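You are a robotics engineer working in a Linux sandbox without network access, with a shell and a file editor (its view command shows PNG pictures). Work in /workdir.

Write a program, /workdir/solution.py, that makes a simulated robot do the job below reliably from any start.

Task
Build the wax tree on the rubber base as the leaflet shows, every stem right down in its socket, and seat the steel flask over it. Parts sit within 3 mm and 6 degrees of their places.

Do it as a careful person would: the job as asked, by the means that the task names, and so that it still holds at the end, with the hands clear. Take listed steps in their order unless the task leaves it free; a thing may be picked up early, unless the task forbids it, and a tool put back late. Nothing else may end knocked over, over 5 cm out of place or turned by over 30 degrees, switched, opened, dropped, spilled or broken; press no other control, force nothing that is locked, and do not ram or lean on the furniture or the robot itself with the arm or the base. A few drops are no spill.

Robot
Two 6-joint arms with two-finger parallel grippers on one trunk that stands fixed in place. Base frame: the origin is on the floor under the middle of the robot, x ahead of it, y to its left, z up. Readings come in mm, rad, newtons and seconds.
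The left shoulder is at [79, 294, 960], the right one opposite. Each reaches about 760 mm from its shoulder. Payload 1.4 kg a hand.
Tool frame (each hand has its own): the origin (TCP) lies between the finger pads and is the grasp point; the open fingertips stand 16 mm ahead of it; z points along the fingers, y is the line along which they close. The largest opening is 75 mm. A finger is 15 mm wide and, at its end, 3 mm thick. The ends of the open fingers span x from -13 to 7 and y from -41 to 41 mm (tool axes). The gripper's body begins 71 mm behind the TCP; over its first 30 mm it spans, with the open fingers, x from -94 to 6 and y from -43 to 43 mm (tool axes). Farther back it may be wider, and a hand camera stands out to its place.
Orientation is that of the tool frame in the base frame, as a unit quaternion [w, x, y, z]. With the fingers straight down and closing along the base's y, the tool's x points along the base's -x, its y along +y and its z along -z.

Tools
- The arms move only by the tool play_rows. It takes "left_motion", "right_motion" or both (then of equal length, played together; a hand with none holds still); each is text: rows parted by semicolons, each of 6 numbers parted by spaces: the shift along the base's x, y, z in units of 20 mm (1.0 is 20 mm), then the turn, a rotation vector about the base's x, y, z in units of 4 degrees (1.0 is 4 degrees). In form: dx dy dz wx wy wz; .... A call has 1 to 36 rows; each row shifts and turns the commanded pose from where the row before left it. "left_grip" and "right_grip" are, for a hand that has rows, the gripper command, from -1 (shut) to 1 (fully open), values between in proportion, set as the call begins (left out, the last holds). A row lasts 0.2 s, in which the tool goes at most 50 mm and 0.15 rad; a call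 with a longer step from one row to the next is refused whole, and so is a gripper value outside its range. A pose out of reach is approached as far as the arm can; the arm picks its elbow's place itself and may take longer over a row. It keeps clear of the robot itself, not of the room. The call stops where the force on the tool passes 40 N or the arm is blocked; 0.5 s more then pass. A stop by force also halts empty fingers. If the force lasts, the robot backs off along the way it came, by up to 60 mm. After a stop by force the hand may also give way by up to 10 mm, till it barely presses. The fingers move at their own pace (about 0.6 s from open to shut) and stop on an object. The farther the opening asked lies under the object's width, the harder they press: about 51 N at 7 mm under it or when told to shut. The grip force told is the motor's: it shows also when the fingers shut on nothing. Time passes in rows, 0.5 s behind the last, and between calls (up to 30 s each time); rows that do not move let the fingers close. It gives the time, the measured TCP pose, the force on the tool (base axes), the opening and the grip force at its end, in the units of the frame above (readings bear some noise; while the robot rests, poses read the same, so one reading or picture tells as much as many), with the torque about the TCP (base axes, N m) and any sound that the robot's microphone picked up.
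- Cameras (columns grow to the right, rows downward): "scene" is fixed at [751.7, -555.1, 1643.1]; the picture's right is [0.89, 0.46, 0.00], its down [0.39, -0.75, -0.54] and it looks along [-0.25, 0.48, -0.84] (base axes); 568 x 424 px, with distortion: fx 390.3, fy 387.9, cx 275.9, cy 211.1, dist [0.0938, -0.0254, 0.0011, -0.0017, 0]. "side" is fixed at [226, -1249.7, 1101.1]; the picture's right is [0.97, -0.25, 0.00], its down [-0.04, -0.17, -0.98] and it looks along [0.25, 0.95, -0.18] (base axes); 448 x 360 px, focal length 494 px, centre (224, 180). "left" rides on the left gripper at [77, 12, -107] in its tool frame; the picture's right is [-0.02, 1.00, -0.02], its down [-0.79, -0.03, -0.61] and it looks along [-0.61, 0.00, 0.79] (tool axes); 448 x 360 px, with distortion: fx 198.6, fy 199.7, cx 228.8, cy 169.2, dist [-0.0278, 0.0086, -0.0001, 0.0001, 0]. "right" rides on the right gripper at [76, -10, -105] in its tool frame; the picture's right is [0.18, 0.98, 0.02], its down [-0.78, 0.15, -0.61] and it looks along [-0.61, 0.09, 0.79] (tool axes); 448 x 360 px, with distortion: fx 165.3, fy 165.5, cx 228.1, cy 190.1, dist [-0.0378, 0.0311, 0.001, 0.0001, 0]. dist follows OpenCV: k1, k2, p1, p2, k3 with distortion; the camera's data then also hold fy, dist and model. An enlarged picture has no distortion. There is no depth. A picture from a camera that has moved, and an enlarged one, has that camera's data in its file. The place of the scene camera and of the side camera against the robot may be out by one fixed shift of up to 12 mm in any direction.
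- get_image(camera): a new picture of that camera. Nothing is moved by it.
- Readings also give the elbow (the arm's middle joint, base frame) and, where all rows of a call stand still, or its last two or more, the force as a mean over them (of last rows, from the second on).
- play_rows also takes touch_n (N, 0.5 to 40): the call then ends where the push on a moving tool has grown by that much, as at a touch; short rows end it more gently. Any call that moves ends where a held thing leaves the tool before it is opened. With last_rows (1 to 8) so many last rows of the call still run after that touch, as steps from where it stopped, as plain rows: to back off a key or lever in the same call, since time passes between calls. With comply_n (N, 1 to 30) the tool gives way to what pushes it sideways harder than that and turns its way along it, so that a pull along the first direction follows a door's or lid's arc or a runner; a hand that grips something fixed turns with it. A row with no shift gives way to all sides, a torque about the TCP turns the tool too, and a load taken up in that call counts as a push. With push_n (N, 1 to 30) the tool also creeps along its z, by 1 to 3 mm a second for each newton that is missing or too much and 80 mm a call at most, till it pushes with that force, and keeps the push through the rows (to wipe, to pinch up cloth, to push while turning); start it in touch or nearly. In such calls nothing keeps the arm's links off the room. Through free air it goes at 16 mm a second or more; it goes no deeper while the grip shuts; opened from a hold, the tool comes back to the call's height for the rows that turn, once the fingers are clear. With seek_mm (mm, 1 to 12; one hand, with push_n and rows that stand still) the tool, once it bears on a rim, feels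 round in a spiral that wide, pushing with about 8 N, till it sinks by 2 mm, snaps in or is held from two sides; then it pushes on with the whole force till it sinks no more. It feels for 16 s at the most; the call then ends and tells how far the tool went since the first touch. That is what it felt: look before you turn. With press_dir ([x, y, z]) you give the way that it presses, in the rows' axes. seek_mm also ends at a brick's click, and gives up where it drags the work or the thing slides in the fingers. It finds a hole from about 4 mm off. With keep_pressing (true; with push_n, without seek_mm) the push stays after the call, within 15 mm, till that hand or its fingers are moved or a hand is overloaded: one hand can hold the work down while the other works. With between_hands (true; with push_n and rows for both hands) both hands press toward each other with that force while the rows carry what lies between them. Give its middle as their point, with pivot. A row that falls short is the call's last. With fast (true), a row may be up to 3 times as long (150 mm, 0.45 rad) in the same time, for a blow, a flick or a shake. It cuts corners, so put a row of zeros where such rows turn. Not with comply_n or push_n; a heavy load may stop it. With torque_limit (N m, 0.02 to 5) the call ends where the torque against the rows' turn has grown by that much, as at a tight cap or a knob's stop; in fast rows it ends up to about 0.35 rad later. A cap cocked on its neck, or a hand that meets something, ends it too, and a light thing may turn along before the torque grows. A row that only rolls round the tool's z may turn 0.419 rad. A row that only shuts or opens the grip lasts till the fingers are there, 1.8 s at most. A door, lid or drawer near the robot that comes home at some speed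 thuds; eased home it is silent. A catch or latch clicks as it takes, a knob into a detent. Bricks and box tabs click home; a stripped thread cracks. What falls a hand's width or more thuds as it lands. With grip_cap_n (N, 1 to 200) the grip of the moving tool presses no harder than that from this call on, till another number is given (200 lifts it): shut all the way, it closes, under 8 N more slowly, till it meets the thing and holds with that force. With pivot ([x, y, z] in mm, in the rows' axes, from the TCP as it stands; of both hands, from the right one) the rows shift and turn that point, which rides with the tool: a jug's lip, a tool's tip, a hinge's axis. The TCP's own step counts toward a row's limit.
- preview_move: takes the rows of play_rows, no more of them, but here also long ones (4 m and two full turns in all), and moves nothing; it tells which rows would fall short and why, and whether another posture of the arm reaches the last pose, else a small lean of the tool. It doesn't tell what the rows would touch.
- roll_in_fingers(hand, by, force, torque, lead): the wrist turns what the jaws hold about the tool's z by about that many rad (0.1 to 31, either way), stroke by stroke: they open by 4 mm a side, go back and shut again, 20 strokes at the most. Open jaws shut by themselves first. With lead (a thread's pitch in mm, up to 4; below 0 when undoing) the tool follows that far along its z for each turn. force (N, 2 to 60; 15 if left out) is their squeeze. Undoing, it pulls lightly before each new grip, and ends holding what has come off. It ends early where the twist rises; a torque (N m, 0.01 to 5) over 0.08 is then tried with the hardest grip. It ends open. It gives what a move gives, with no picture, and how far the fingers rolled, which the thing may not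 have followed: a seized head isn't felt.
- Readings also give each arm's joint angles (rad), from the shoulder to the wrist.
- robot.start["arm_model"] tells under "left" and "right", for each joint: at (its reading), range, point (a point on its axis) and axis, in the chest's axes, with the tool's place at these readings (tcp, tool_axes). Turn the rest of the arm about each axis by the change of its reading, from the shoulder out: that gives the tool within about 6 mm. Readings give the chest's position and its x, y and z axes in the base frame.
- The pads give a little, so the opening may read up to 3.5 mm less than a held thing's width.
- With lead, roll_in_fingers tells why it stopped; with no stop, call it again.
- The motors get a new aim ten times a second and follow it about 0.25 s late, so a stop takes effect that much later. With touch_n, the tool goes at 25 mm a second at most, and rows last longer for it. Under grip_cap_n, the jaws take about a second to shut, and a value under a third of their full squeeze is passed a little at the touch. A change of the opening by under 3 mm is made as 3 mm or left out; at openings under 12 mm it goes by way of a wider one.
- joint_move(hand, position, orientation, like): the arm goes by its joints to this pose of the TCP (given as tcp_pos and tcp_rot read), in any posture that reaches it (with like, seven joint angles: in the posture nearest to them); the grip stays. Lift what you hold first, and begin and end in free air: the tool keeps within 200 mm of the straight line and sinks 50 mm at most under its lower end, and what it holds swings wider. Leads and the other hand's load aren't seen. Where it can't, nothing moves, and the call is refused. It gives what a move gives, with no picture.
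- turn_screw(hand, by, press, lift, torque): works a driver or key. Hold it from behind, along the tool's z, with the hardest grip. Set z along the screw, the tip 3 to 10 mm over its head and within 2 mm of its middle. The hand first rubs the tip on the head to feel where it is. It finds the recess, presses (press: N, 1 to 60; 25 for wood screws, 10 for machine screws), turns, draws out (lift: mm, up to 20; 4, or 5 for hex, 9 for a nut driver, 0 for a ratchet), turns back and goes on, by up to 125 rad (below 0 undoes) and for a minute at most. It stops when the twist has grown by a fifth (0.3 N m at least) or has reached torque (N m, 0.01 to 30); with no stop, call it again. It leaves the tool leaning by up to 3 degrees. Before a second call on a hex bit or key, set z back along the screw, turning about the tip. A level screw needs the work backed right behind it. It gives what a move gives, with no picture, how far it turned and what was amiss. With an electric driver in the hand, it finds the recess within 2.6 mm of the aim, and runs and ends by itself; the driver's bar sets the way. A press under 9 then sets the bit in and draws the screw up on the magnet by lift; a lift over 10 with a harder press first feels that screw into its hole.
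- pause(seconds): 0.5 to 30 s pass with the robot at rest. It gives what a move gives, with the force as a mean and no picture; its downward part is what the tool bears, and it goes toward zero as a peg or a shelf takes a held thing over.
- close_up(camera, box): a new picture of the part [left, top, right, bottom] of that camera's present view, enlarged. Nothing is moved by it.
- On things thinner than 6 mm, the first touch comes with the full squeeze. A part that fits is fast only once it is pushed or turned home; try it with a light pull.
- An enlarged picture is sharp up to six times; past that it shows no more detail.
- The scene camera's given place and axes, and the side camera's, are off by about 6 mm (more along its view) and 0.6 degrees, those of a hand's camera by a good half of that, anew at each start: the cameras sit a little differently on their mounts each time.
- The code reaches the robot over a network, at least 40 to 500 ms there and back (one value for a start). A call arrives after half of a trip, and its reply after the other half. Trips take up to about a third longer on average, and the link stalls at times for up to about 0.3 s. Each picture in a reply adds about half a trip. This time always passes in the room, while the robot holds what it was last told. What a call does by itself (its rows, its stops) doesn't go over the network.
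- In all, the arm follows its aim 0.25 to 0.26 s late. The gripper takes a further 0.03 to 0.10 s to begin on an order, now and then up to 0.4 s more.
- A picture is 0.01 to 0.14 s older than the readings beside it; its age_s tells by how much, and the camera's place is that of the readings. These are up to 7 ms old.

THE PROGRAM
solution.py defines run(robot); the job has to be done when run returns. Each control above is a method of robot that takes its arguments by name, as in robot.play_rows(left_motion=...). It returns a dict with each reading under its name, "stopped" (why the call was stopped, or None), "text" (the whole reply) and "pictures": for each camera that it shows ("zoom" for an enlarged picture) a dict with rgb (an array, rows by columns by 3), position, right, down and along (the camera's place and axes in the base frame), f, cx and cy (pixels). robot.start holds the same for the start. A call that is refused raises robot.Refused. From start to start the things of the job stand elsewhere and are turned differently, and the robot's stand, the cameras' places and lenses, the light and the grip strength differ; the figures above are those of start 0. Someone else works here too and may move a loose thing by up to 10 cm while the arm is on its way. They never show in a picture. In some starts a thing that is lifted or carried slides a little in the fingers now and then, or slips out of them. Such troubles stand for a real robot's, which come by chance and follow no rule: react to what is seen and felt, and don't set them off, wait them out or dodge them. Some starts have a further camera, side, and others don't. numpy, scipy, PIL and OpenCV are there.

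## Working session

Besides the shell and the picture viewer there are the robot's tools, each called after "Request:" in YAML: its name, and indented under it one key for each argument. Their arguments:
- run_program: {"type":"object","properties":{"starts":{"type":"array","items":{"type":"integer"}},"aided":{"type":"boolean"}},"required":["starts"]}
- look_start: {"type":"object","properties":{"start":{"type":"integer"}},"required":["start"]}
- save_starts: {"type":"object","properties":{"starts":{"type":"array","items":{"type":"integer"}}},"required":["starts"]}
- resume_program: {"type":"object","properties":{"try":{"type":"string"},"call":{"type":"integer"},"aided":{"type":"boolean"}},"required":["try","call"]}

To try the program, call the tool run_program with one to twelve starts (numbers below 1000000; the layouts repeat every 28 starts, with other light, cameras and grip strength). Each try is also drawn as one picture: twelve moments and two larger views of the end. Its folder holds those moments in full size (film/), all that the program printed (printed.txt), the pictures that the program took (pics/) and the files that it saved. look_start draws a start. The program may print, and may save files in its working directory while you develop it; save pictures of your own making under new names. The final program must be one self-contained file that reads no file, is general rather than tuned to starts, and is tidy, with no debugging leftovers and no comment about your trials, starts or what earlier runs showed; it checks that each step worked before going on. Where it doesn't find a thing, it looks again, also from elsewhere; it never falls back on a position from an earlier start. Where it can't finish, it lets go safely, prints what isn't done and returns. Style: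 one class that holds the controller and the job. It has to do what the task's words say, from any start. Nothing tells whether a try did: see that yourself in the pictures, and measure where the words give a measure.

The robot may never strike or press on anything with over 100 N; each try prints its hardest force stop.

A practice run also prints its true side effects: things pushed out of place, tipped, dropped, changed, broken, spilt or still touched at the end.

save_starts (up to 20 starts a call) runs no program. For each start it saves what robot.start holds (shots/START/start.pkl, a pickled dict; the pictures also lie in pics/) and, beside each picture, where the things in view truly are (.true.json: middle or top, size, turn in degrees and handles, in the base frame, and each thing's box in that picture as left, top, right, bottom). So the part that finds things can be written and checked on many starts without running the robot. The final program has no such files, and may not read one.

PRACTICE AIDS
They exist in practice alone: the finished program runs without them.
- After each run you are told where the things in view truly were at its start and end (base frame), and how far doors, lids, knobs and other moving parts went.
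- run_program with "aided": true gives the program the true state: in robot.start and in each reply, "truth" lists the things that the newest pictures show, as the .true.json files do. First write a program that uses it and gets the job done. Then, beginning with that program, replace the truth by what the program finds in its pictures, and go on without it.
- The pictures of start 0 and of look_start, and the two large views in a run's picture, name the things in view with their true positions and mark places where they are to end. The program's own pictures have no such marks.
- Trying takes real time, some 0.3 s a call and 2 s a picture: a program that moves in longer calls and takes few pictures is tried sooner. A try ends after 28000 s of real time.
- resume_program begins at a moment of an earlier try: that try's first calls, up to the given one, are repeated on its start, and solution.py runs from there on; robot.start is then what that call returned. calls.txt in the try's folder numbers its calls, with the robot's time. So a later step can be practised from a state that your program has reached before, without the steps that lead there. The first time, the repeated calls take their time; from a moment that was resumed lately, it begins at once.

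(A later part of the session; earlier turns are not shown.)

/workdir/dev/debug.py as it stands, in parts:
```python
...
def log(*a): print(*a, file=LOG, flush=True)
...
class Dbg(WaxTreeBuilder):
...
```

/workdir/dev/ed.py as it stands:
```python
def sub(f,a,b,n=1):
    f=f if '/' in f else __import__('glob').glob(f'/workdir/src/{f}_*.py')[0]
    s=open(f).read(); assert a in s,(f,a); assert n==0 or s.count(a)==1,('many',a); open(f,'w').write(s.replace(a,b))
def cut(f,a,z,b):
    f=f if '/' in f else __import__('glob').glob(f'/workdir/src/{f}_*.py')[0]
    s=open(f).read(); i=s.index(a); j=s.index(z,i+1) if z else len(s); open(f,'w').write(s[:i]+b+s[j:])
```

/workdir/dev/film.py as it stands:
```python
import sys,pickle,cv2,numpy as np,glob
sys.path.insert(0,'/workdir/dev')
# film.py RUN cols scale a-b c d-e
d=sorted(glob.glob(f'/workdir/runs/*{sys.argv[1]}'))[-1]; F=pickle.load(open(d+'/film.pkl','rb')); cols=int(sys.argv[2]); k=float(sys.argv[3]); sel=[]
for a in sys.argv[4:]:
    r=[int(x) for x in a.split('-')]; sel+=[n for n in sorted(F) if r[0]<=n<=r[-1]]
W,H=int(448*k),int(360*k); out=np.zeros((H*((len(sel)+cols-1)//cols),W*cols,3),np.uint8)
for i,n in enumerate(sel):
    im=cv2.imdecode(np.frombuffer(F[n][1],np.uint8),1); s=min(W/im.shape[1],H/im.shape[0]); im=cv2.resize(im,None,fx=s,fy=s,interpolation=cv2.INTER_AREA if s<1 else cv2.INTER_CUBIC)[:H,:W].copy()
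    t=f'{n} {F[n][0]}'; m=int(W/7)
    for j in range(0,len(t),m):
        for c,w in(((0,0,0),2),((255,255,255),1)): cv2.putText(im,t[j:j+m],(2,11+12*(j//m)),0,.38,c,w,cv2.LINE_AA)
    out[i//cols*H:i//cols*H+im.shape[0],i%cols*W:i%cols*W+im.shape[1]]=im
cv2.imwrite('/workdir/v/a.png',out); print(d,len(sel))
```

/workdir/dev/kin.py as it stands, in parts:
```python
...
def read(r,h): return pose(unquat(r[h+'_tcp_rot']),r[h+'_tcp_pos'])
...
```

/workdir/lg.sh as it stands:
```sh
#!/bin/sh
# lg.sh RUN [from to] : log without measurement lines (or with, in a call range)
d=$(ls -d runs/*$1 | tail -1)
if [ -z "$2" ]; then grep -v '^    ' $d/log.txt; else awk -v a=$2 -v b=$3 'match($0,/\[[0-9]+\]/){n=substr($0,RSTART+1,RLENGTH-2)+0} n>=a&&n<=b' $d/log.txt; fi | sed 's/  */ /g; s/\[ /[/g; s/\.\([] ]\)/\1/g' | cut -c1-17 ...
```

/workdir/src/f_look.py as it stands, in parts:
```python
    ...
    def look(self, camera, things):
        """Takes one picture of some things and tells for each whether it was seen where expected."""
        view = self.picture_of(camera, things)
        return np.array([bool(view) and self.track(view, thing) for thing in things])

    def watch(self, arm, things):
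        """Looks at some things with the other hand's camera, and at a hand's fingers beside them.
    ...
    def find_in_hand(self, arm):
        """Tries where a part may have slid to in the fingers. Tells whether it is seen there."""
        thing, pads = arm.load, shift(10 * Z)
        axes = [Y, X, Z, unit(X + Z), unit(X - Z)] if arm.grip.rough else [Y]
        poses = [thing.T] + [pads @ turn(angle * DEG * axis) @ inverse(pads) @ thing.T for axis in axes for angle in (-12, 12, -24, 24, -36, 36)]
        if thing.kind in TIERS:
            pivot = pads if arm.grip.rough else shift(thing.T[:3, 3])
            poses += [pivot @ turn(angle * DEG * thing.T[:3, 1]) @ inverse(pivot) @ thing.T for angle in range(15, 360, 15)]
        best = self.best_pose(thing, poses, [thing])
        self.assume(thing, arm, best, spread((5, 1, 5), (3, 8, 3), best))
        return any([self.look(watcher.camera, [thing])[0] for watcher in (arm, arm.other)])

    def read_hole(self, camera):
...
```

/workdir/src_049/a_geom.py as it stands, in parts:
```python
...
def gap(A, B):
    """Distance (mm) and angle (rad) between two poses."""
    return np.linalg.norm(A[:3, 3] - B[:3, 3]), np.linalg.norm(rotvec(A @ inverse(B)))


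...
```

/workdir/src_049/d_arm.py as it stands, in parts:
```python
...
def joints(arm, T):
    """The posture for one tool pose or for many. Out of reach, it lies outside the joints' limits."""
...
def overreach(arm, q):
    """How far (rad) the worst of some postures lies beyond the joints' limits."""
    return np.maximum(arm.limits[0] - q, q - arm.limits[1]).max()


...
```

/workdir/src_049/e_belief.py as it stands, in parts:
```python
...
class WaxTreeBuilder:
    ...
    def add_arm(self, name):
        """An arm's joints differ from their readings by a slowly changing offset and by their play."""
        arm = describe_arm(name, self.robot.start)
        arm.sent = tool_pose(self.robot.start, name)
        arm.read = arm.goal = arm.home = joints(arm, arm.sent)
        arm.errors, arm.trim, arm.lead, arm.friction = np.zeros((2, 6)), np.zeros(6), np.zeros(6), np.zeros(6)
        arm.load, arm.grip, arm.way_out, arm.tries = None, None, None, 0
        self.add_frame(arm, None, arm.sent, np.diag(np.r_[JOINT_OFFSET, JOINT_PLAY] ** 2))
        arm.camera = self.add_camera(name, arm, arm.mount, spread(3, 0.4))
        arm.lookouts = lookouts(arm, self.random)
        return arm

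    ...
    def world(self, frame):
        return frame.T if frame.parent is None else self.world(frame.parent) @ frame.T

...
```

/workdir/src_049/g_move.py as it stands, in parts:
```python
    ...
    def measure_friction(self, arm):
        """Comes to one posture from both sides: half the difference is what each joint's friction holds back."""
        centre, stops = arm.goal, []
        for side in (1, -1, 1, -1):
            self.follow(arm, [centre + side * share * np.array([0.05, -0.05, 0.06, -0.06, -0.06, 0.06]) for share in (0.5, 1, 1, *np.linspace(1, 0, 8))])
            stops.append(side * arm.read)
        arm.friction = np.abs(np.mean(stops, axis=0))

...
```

```bash
cd /workdir && export OMP_NUM_THREADS=1 OPENBLAS_NUM_THREADS=1 && cat > /tmp/h1.py <<'E'
_f=Dbg.follow
def follow(s,arm,postures,**k):
    try: return _f(s,arm,postures,**k)
    except RuntimeError as e:
        if 'reach that far' in str(e):
            P=np.array(postures); print([f.name for f in traceback.extract_stack()][1:],len(P)); print('goal',arm.goal,'q',arm.q,'\nlimits',arm.limits,'\nends',arm.ends,'\nmin',P.min(0),'max',P.max(0),'last',P[-1],overreach(arm,P),overreach(arm,arm.goal))
        raise
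Dbg.follow=follow
E
python3 dev/replay.py 049_start94 1041,1046,1050,1059 /tmp/h1.py; grep -n "def overreach" -A8 src/d_arm.py; grep -n "def leeway" -A8 src/d_arm.py; grep -n "def raised" -A22 src/d_arm.py; grep -n "def eased_path" -A18 src/d_arm.py; grep -n "def straight_path" -A10 src/d_arm.py;  grep -n "def lookouts" -A22 src/d_arm.py
```

```text
['next_step', 'find_base', 'go_home', 'travel', 'follow'] 25
goal [-0.65 -0.88  1.12  1.38  0.19 -1.96] q [-0.66 -0.89  1.11  1.39  0.17 -1.94] 
limits [[-3.07 -3.15  0.08 -1.43 -1.48 -2.16]
 [ 2.54  0.45  2.86  1.64  1.59  1.96]] 
ends [[-3.02 -3.11  0.03 -1.3  -1.54 -2.06]
 [ 2.58  0.49  2.81  1.78  1.54  2.06]] 
min [-0.65 -1.52  0.93  1.38  0.01 -1.96] max [-0.4  -0.88  1.36  1.75  0.19 -0.4 ] last [-0.4  -1.52  1.36  1.75  0.01 -0.4 ] 0.1101362223779998 -0.20098698140949556
['next_step', 'find_base', 'go_home', 'travel', 'follow'] 25
goal [-0.65 -0.88  1.12  1.38  0.19 -1.96] q [-0.65 -0.89  1.11  1.39  0.17 -1.94] 
limits [[-3.07 -3.15  0.08 -1.43 -1.48 -2.16]
 [ 2.54  0.45  2.86  1.64  1.59  1.96]] 
ends [[-3.02 -3.11  0.03 -1.3  -1.54 -2.06]
 [ 2.58  0.49  2.81  1.78  1.54  2.06]] 
min [-0.65 -1.52  0.93  1.38  0.01 -1.96] max [-0.4  -0.88  1.36  1.75  0.19 -0.4 ] last [-0.4  -1.52  1.36  1.75  0.01 -0.4 ] 0.11030663992162859 -0.20102641918698105
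['recover', 'stand_back', 'go_home', 'travel', 'follow'] 25
goal [-0.65 -0.88  1.12  1.38  0.19 -1.96] q [-0.65 -0.89  1.11  1.39  0.17 -1.94] 
limits [[-3.07 -3.15  0.08 -1.43 -1.48 -2.16]
 [ 2.54  0.45  2.86  1.64  1.59  1.96]] 
ends [[-3.02 -3.11  0.03 -1.3  -1.54 -2.06]
 [ 2.58  0.49  2.81  1.78  1.54  2.06]] 
min [-0.65 -1.52  0.93  1.38  0.01 -1.96] max [-0.4  -0.88  1.36  1.75  0.19 -0.4 ] last [-0.4  -1.52  1.36  1.75  0.01 -0.4 ] 0.1104390033249798 -0.20105841892002396
['recover', 'stand_back', 'go_home', 'travel', 'follow'] 14
goal [-0.18 -1.24  1.45  1.29 -0.29 -0.85] q [-0.18 -1.25  1.46  1.28 -0.29 -0.85] 
limits [[-3.07 -3.15  0.08 -1.43 -1.48 -2.16]
 [ 2.54  0.45  2.86  1.64  1.59  1.96]] 
ends [[-3.02 -3.11  0.03 -1.3  -1.54 -2.06]
 [ 2.58  0.49  2.81  1.78  1.54  2.06]] 
min [-0.4  -1.52  1.36  1.29 -0.29 -0.85] max [-0.18 -1.24  1.45  1.75  0.01 -0.4 ] last [-0.4  -1.52  1.36  1.75  0.01 -0.4 ] 0.1104390033249798 -0.35269863162082316
['next_step', 'find_base', 'go_home', 'travel', 'follow'] 14
goal [-0.18 -1.24  1.45  1.29 -0.29 -0.85] q [-0.18 -1.25  1.46  1.28 -0.29 -0.85] 
limits [[-3.07 -3.15  0.08 -1.43 -1.48 -2.16]
 [ 2.54  0.45  2.86  1.64  1.59  1.96]] 
ends [[-3.02 -3.11  0.03 -1.3  -1.54 -2.06]
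 [ 2.58  0.49  2.81  1.78  1.54  2.06]] 
min [-0.4  -1.52  1.36  1.29 -0.29 -0.85] max [-0.18 -1.24  1.45  1.75  0.01 -0.4 ] last [-0.4  -1.52  1.36  1.75  0.01 -0.4 ] 0.1104390033249798 -0.35269863162082316
['next_step', 'find_base', 'go_home', 'travel', 'follow'] 14
goal [-0.18 -1.24  1.45  1.29 -0.29 -0.85] q [-0.18 -1.25  1.46  1.28 -0.29 -0.85] 
limits [[-3.07 -3.15  0.08 -1.43 -1.48 -2.16]
 [ 2.54  0.45  2.86  1.64  1.59  1.96]] 
ends [[-3.02 -3.11  0.03 -1.3  -1.54 -2.06]
 [ 2.58  0.49  2.81  1.78  1.54  2.06]] 
min [-0.4  -1.52  1.36  1.29 -0.29 -0.85] max [-0.18 -1.24  1.45  1.75  0.01 -0.4 ] last [-0.4  -1.52  1.36  1.75  0.01 -0.4 ] 0.11044070663658778 -0.3526969283092152
/workdir/runs/r049_s94r
120:def overreach(arm, q):
121-    """How far (rad) the worst of some postures lies beyond the joints' limits."""
122-    return np.maximum(arm.limits[0] - q, q - arm.limits[1]).max()
123-
124-
125-def bulk(arm, q, narrow, wide):
126-    """The room that an arm takes in each of several postures while its fingers move between two openings."""
127-    frames = links(arm, np.atleast_2d(q))
128-    carriers = frames[:, arm.ball_links]
115:def leeway(arm, q):
116-    """How far (rad) a posture keeps from the joints' limits, from a stretched elbow and from a folded wrist."""
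117-    return np.minimum(q - arm.limits[0] - [0, 0, 0.12, 0, 0.25, 0], arm.limits[1] - q - [0, 0, 0.3, 0, 0.25, 0]).min(-1)
118-
119-
120-def overreach(arm, q):
121-    """How far (rad) the worst of some postures lies beyond the joints' limits."""
122-    return np.maximum(arm.limits[0] - q, q - arm.limits[1]).max()
123-
270:def raised(arm, q, height, drawn_in):
271-    """A posture with the tool lifted to at least some height and drawn toward the shoulder."""
272-    frames = links(arm, q)
273-    x, y, up = frames[3, :3, 3] - frames[1, :3, 3]
274-    up += max(height - frames[6, 2, 3], 0)
275-    longest = max(np.linalg.norm(frames[3, :3, 3] - frames[1, :3, 3]), 0.98 * arm.lengths[1:3].sum())
276-    out = min(max(np.hypot(x, y) - drawn_in, min(np.hypot(x, y), 150)), np.sqrt(max(longest ** 2 - up ** 2, 0)))
277-    return np.clip(np.r_[q[0], bend(arm, out, up, q[1:4].sum()), q[4:]], arm.limits[0] + 0.08, arm.limits[1] - 0.08)
278-
279-
280-def run_up_for(arm, T, way):
281-    """Where the joints start from to come to T against way: each travels far enough to forget how it stood."""
282-    q = joints(arm, T)
283-    straight = joints(arm, shift(way) @ T) - q
284-    starts = np.sign(straight + DETOURS) * np.maximum(np.abs(straight + DETOURS), RUN_UP)
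285-    return starts[np.linalg.norm((starts - straight) @ tool_motion(arm, q).T * [1, 1, 1, 70, 70, 70], axis=1).argmin()]
286-
287-
288-def eased_path(arm, stops, pace):
289-    """Postures, one a row, that lead through some stops and slow down at each. pace is in mm a row."""
290-    path = [stops[0]]
291-    for a, b in itertools.pairwise(stops):
292-        poses = tool_at(arm, np.linspace(a, b, 9))
288:def eased_path(arm, stops, pace):
289-    """Postures, one a row, that lead through some stops and slow down at each. pace is in mm a row."""
290-    path = [stops[0]]
291-    for a, b in itertools.pairwise(stops):
292-        poses = tool_at(arm, np.linspace(a, b, 9))
293-        length = 8 * max(max(distance, 280 * angle) for distance, angle in map(gap, poses, poses[1:]))
294-        share = np.linspace(0, 1, int(np.ceil(1.5 * (length - 0.1) / pace)) + 1)[1:, None]
295-        path += list(a + (b - a) * share ** 2 * (3 - 2 * share))
296-    return np.array(path)
297-
298-
299-def straight_path(arm, A, B, pace):
300-    """Postures, one a row, that take the tool straight from A to B."""
301-    distance, angle = gap(A, B)
302-    rows = int(max(distance, 150 * angle) / pace) + 1
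303-    return joints(arm, np.array([between(A, B, (row + 1) / rows) for row in range(rows)]))
304-
305-
306-# ---------------------------------------------------------------- the bench
299:def straight_path(arm, A, B, pace):
300-    """Postures, one a row, that take the tool straight from A to B."""
301-    distance, angle = gap(A, B)
302-    rows = int(max(distance, 150 * angle) / pace) + 1
303-    return joints(arm, np.array([between(A, B, (row + 1) / rows) for row in range(rows)]))
304-
305-
306-# ---------------------------------------------------------------- the bench
307-
308-BENCH_HEIGHT = 740.0  # where the search for the bench's top begins
309-HANDY_PLACE = 380 * X  # where both arms work with ease
261:def lookouts(arm, random):
262-    """Many postures from which an arm's camera might watch, with the camera's pose in each."""
263-    heading, out, up, pitch, swing, roll = random.uniform([-1.4, 80, -130, -0.3, -1.2, -1.9], [1.4, 480, 330, 2.1, 1.2, 1.9], (16000, 6)).T
264-    q = np.stack([heading, *bend(arm, out, up, pitch), swing, roll], axis=-1)
265-    q = q[leeway(arm, q) > 0.12]
266-    q = q[trunk_distance(bulk(arm, q, 0, 75)) > 25]
267-    return Record(q=q, eye=tool_at(arm, q) @ arm.mount)
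268-
269-
270-def raised(arm, q, height, drawn_in):
271-    """A posture with the tool lifted to at least some height and drawn toward the shoulder."""
272-    frames = links(arm, q)
273-    x, y, up = frames[3, :3, 3] - frames[1, :3, 3]
274-    up += max(height - frames[6, 2, 3], 0)
275-    longest = max(np.linalg.norm(frames[3, :3, 3] - frames[1, :3, 3]), 0.98 * arm.lengths[1:3].sum())
276-    out = min(max(np.hypot(x, y) - drawn_in, min(np.hypot(x, y), 150)), np.sqrt(max(longest ** 2 - up ** 2, 0)))
277-    return np.clip(np.r_[q[0], bend(arm, out, up, q[1:4].sum()), q[4:]], arm.limits[0] + 0.08, arm.limits[1] - 0.08)
278-
279-
280-def run_up_for(arm, T, way):
281-    """Where the joints start from to come to T against way: each travels far enough to forget how it stood."""
282-    q = joints(arm, T)
283-    straight = joints(arm, shift(way) @ T) - q
```

```bash
cd /workdir && export OMP_NUM_THREADS=1 OPENBLAS_NUM_THREADS=1 && python3 - <<'E'
exec(open('/workdir/dev/ed.py').read())
sub('e','''        arm.read = arm.goal = arm.home = joints(arm, arm.sent)
''','''        arm.read = arm.goal = joints(arm, arm.sent)
        arm.home = np.clip(arm.read, arm.ends[0] + 0.16, arm.ends[1] - 0.16)
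''')
sub('g','''        centre, stops = arm.goal, []
        for side in (1, -1, 1, -1):
            self.follow(arm, [centre + side * share * np.array([0.05, -0.05, 0.06, -0.06, -0.06, 0.06]) for share in (0.5, 1, 1, *np.linspace(1, 0, 8))])
''','''        swing, stops = np.array([0.05, -0.05, 0.06, -0.06, -0.06, 0.06]), []
        self.follow(arm, np.linspace(arm.goal, arm.home, 5))
        for side in (1, -1, 1, -1):
            self.follow(arm, [arm.home + side * share * swing for share in (0.5, 1, 1, *np.linspace(1, 0, 8))])
''')
sub('f','''        return any([self.look(watcher.camera, [thing])[0] for watcher in (arm, arm.other)])
''','''        return self.look(arm.camera, [thing])[0] | self.watch(arm, [thing])[0]
''')
E
cat > /tmp/h2.py <<'E'
_c=Dbg.check_fit; ST0={}
if len(sys.argv)>4: Dbg.watch=lambda s,arm,things: s.look(arm.other.camera,things)
def check_fit(s,arm,thing,seat,t):
    m=_c(s,arm,thing,seat,t); who=sys._getframe(1).f_code.co_name
    if who=='insert' and arm.load: ST0['p']=s.world(seat); print('\n',s.robot.n,thing.kind.name,end=': ')
    elif who=='line_up': print(f"{gap(ST0['p'],s.world(seat))[0]:.1f}",end=' ')
    return m
Dbg.check_fit=check_fit
import re
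L=open(D+'/log.txt').read(); INS=[int(x) for x in re.findall(r'ck \[(\d+)\]\n  direct[^\n]*\nINSERT',L)]; N=INS
E
(python3 dev/replay.py 049_start93 all /tmp/h2.py x > /tmp/o93 2>&1 &) ; python3 dev/replay.py 049_start89 all /tmp/h2.py x > /tmp/o89 2>&1; cat /tmp/o93 /tmp/o89
```

```text
 188 sprue: 0.2 0.4 
 227 hub: 0.1 0.2 
 300 signet ring: 0.2 0.2 
 361 signet ring: 0.1 0.1 0.1 
 452 signet ring: 0.1 
 547 signet ring: 0.1 
 593 hub: 0.4 0.4 0.5 
 651 wide band: 0.1 0.3 
 689 wide band: 0.2 0.5 
 729 wide band: 0.9 1.3 0.7 0.4 
 773 wide band: 0.9 1.1 1.0 1.2 2.4 5.6 8.6 12.5 12.8 16.8 16.9 15.6 16.4 18.8 19.7 21.9 23.9 24.7 /workdir/runs/r049_s93r

 153 sprue: 0.6 0.7 0.7 
 195 hub: 0.1 
 274 signet ring: 0.3 
 352 signet ring: 0.5 
 415 signet ring: 0.8 0.9 1.1 
 477 signet ring: 0.3 0.3 0.3 0.2 0.1 
 534 signet ring: 0.2 0.1 0.2 
 584 hub: 0.4 0.4 0.3 0.5 
 638 wide band: 0.4 0.6 
 675 wide band: 0.3 0.7 1.5 1.2 1.0 
 724 wide band: 0.3 0.3 
 767 wide band: 0.3 0.3 0.4 
 818 hub: 0.5 
 868 solitaire: 0.1 0.6 0.5 0.5 
 910 solitaire: 0.2 0.2 0.1 0.1 0.2 
 958 solitaire: 0.3 0.3 0.3 
 1031 solitaire: 0.4 0.3 0.6 0.3 0.5 
 1140 solitaire: 0.1 0.1 0.7 0.7 0.7 1.3 1.3 1.8 2.5 2.5 2.2 2.2 2.7 2.8 3.1 3.5 3.4 2.7 
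 1333 solitaire: 0.1 0.7 0.7 0.8 0.9 2.4 2.2 1.8 1.6 4.0 3.0 2.1 1.8 3.6 3.2 3.0 
 1682 solitaire: 0.2 0.2 0.2 0.2 
 1733 flask: 0.4 0.6 0.8 0.9 1.2 1.4 1.4 /workdir/runs/r049_s89r
```

```bash
cd /workdir && ./lg.sh 049_start89 1060 1340 | grep -v "^ \[" | cut -c1-110 | head -90
```

```text
 dock [1063] 0 [4.9 3.5 -32.6] [-1 0 0] F [1 0 1]
 dock [1066] 0.0 [-2.4 -1.1 0.1] [0 -0 0] F [-1 0 2]
 dock [1069] 0.0 [-0.3 0.6 -0.9] [-0 -0 -0] F [1 -0 1]
 closed 3.7 20.0
 in hand [0.3 0.1 -0.4 -0.1 0.1 0.3]
 ck [1073]
 direct inf passing 35.4 relay inf
PASS 31.3 15 [521 -80 910] 3.95 [0.8 0 -0.6 3 0 21 ]
 dock [1081] 0 [0.6 -2.5 -34.3] [0 -0 -1] F [1 -0 -0]
 dock [1084] 0.0 [-1.6 -3.4 0.2] [1 -0 2] F [-2 1 2]
 dock [1087] 0.0 [-1 0.1 0.5] [-0 0 0] F [-2 1 1]
 closed 3.7 19.5
 in hand [-1 -0.2 0.2 -0.6 -0 0.2]
 ck [1093]
 direct inf passing 25.2 relay inf
PASS 21.3 55 [528 -126 1049] 3.95 [0.8 0 -0.6 3 -0 21 ]
 dock [1101] 0 [-0.3 1.5 -34.8] [-0 -0 -1] F [3 -1 1]
 dock [1104] 0.0 [-0.8 -3.3 -1 ] [0 -0 -0] F [-2 -1 -0]
 dock [1107] 0.0 [0.3 -1.7 0.7] [0 -0 0] F [-2 0 0]
 closed 8.7 19.9
TROUBLE [1111] the right hand did not get hold of the solitaire
 ck [1111]
 turn 2.86 0 2.86 1.66
 direct inf passing 26.6 relay inf
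PASS 23.3 48 [531 -94 904] 3.95 [0.8 0 -0.6 3 -0 21 ]
 dock [1123] 0 [-0.2 -1 -34.6] [0 0 0] F [0 1 1]
 dock [1126] 0.0 [-2 0.8 -0.9] [0 0 -0] F [-1 -1 1]
 dock [1129] 0.0 [0.4 -0.7 -0.1] [0 -0 0] F [-2 -0 2]
 closed 3.7 20.3
 in hand [0.3 -0.1 -0.5 -0.3 -1.3 -0.2]
 ck [1135]
 direct 7.7 passing inf relay inf
INSERT solitaire right [0.18 -0.55 0.82]
 fit [1140] [-2.9 2.6 31.4] [0.9 -0.4 1.2] F [2 2 0] lag [-0.4 -2.4 -3.2]
 fit [1143] [-1.1 -1.2 10.7] [0.2 1.4 -0.8] F [0 0 0] lag [0.9 1.3 -1 ]
 fit [1146] [-0.3 0.5 9.1] [0.2 0.9 0 ] F [1 0 1] lag [0.2 -0.4 0.3]
 fit [1149] [0.4 -0.2 2.2] [-0.2 1.1 0.2] F [-1 -0 0] lag [0.8 0.4 0.9]
 fit [1152] [0.9 1.1 2.3] [1.4 0.3 -0.3] F [-3 -2 1] lag [2.3 -1.5 -3.1]
 fit [1156] [0.2 0.8 2.6] [0.7 -0.3 0.3] F [1 2 2] lag [3 -0.2 -3.6]
 fit [1160] [-0.7 -0.1 2.4] [0 1.3 0.6] F [3 2 0] lag [3.1 -0.6 -3.9]
 fit [1164] [-3 1.5 9 ] [-0.3 -1.4 -0.3] F [-0 0 1] lag [0.5 0.3 -0.7]
 fit [1167] [1.1 -0.8 8.1] [0.1 -0 -0.6] F [-0 -1 0] lag [-0.4 0.6 1.8]
 fit [1170] [-0.1 -0.4 9.2] [0.3 -0.1 -0.2] F [-1 -1 0] lag [-0.5 0.4 0.1]
 fit [1173] [1.6 0.8 3.3] [-0.6 0.3 0 ] F [0 1 2] lag [1.5 -0.1 0.3]
 fit [1176] [0.7 0.1 2.7] [0.1 -0.4 -0.2] F [0 -0 1] lag [3.1 -0.3 -2.2]
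 fit [1180] [-0.6 0.4 2.4] [1 0.4 0.5] F [1 2 0] lag [1.5 -0.6 -4.1]
 fit [1184] [-0.8 0.9 2.5] [0.8 -0.1 0.7] F [1 -0 1] lag [3.5 -1.3 -5.4]
 fit [1188] [-2.2 0.3 9.1] [0.2 -0.7 -1.8] F [-1 -2 -0] lag [0.3 0.4 -0.4]
 fit [1191] [-0.4 0.2 10.9] [0.2 0.4 -0.1] F [1 0 -0] lag [0.9 -0.2 -0.9]
 fit [1194] [0.6 0.7 2.6] [-0.3 0.6 0.1] F [-0 -2 1] lag [0.9 0.3 -1 ]
 fit [1197] [-0.3 -0 2.6] [0.6 0 0.2] F [-1 -1 2] lag [2.3 -0.5 -3.2]
 fit [1201] [0.1 0.5 2.8] [1 0.1 -0.5] F [1 0 2] lag [2.7 -0.7 -3.6]
 fit [1205] [-0.3 0.6 2.8] [0.3 -0.9 -0 ] F [1 1 1] lag [3.7 -0.4 -4.3]
 fit [1209] [-4.4 -0.3 8.2] [-1.8 -0.5 1.1] F [-0 -0 0] lag [-1.2 0.7 -1.6]
 fit [1212] [0.5 1.6 10.6] [0.3 0.5 0.3] F [0 0 2] lag [1.1 -0.8 -0.4]
 fit [1215] [0.2 -0.6 9.4] [-0.1 -0.1 0.1] F [-0 -1 -0] lag [-0.2 0.5 0.5]
 fit [1218] [0.3 0.6 4.8] [0.8 0.8 -0.3] F [0 -0 -1] lag [2.4 -0.5 -1 ]
 fit [1222] [-0.2 1 3 ] [0.1 -0 0.4] F [1 0 0] lag [0.9 -1.7 -1.3]
 fit [1225] [-0.3 0.1 3 ] [1.6 -0.1 -0.2] F [-2 -2 1] lag [3.1 -1.3 -3.5]
 fit [1229] [0.2 0.3 2.8] [1.7 -0.9 -0.8] F [2 1 2] lag [2.7 -1.2 -3 ]
 fit [1233] [0.4 4.9 9.4] [0 -2.1 0.1] F [0 -1 1] lag [0.8 -1.4 -0.6]
 fit [1236] [-0.2 0.2 10.1] [-0 -0.1 0 ] F [0 -0 0] lag [-0.1 -0.1 -0.1]
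 fit [1239] [0.1 0.3 2.7] [-1 1.7 1 ] F [-0 -0 -1] lag [0.4 0.4 -0.1]
 fit [1242] [-0.5 0 3 ] [-0.1 -0.1 0.7] F [-2 -2 1] lag [1.9 -0.3 -3.8]
 fit [1246] [-0.6 -0 3 ] [-0.6 -0.6 1.1] F [0 -0 2] lag [1.7 -0.2 -3.7]
 fit [1250] [-0.4 0.3 2.8] [-0.7 -0.3 1.3] F [2 1 2] lag [3.5 0.3 -3.8]
 fit [1254] [-2.6 -0.7 8.2] [-0.4 -1.7 -0.9] F [-0 -1 1] lag [-0.1 0.7 -0.1]
 fit [1257] [0.3 -0.7 8.9] [-0.1 0.1 -0.1] F [0 -0 2] lag [-0.3 0.5 0.6]
 fit [1260] [0.2 -0 2.6] [0.2 0.2 0.4] F [-0 -0 1] lag [-0.2 0.4 0.1]
 fit [1263] [-0.3 -0.4 2.6] [0.1 0.8 0.7] F [-2 -2 1] lag [1 0.7 -3.7]
 fit [1267] [-0 0.2 3.1] [0.1 -1 -0.1] F [2 1 2] lag [2.6 -1.1 -4.3]
 fit [1271] [-0.7 0.3 2.9] [0.5 -1.3 -0.4] F [3 2 2] lag [3.5 -1.3 -4.8]
 fit [1275] [-3.6 0.8 8.7] [-1.1 -0.9 -0.1] F [-1 -1 0] lag [-0.7 0.1 -1.4]
 fit [1278] [0.5 0 9.6] [-0.2 0.3 0.3] F [0 -0 1] lag [-0.1 0.3 0.8]
 fit [1281] [-0.2 -0.1 2.2] [-0.1 2.5 0.2] F [0 -0 2] lag [0 1.1 0.9]
 fit [1284] [0.2 0.3 3 ] [1.1 -0.7 0.3] F [-2 -2 1] lag [3.1 -1.1 -3.3]
 fit [1288] [0.2 0.4 3 ] [1.3 -0.9 -0.2] F [1 1 2] lag [2 -1.6 -3.7]
 fit [1292] [-0.3 0.9 2.9] [1.5 -0.6 1.1] F [2 -0 2] lag [3.5 -1.5 -4.2]
 fit [1296] [-3.8 3.4 7.9] [-1.7 -0.7 0.4] F [-0 -0 2] lag [-0.7 -2.1 -1.3]
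 fit [1299] [1 -0.4 8.4] [-2 -0 2.4] F [-0 0 1] lag [-0.3 1.4 1.9]
 fit [1302] [0.7 0.1 7.1] [-0.9 -1.2 2 ] F [0 -0 2] lag [3.3 1.1 -1.3]
 fit [1306] [0.4 -0.2 2.8] [-0.1 -0.4 -1.3] F [2 2 3] lag [0.7 0.1 0.1]
 fit [1309] [0.6 0.2 2.3] [-0.2 1.3 0.7] F [2 2 3] lag [4.9 0.5 -2.5]
 fit [1313] [-0.1 -0.1 3 ] [-0.1 -0.9 0.2] F [1 1 1] lag [2.1 -0.5 -4.7]
TROUBLE [1314] the solitaire does not go in
 ck [1314]
 turn 3.23 0 3.23 1.5
 turn 11.61 0 11.61 7.19
 ck [1328]
 direct 7.3 passing inf relay inf
```

```bash
cd /workdir && python3 dev/film.py 049_start89 4 1 1148-1152 1159-1160 1312-1313; ./lg.sh 049_start89 1600 1730 | grep -v "^ \[" | cut -c1-110 | tail -32
```

```text
/workdir/runs/049_start89 8
 dock [1665] 0 [-1.1 4.3 -36.7] [-0 -2 -1] F [2 -0 -1]
 dock [1668] 0.0 [-1.3 -1.8 0.5] [-0 -0 -1] F [-3 -1 0]
 dock [1671] 0.0 [-0.2 -0.8 -0.8] [0 0 0] F [-2 0 1]
 closed 3.7 20.0
 in hand [0.6 -0.1 -0.6 -0.3 -0.3 0.2]
 ck [1677]
 direct 7.9 passing inf relay inf
INSERT solitaire right [0.19 -0.54 0.82]
 fit [1682] [-3.1 -0.7 22.6] [-1.2 2.3 -1.7] F [2 2 0] lag [-4.8 -0.9 3.6]
 fit [1685] [-0.3 -1.3 9.2] [0.7 0.8 -0.7] F [0 0 0] lag [-0.2 1.6 0.2]
 fit [1688] [-0.6 -1.4 9.5] [0.1 0.4 -0.5] F [1 0 1] lag [-0.1 1.2 -0.3]
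 fit [1691] [1.2 -0.9 8.7] [0 -0.1 -0.2] F [-1 -0 1] lag [0 0.8 1.5]
 fit [1694] [-0.4 0.3 10 ] [-0.4 0.2 0.4] F [1 -0 0] lag [0.1 -0.4 -0.5]
 fit [1697] [-0 0 2] [-0.4 0.4 0.2] F [0 0 1] lag [0.6 -0 -0.1]
 fit [1700] [-0.3 0.1 0.6] [-0.5 0.2 0.4] F [-1 -1 1] lag [1.4 0.1 -2 ]
 fit [1705] [-0.2 0.2 0.5] [1 5 -0] F [-1 -1 -1] lag [0.2 0.7 2 ]
 ck [1705]
 turn 5.8 0 5.8 2.36
 tree solitaire 2.0 0.0 [0.4 -0.2 0.6 -0.1 -5.1 -0.7]
 tree solitaire 2.0 0.0 [-0.1 -0.5 0.1 -0.8 5.6 -0.6]
 tree solitaire 2.0 0.0 [0.9 0.2 0.2 0.5 -5.4 -0 ]
 tree solitaire 2.0 0.0 [-0.3 0.2 0.2 0.6 5.3 -0.1]
 ck [1715]
costs [8] [8]
PICK flask [728 -339 819] right 4 [-0.9 -0 -0.5 125 -47.7 73 ] pitch 30
 dock [1721] 0 [1 -2.1 -38.6] [-1 -1 -1] F [1 0 1]
 dock [1724] 0.0 [2 -1.5 -0.9] [1 0 0] F [-4 -0 0]
 closed 5.3 59.9
 in hand [0.2 -0.4 -1.4 -2.5 3.5 -1.9]
 ck [1729]
 direct 1.3 passing inf relay inf
INSERT flask right [0 0 1]
```

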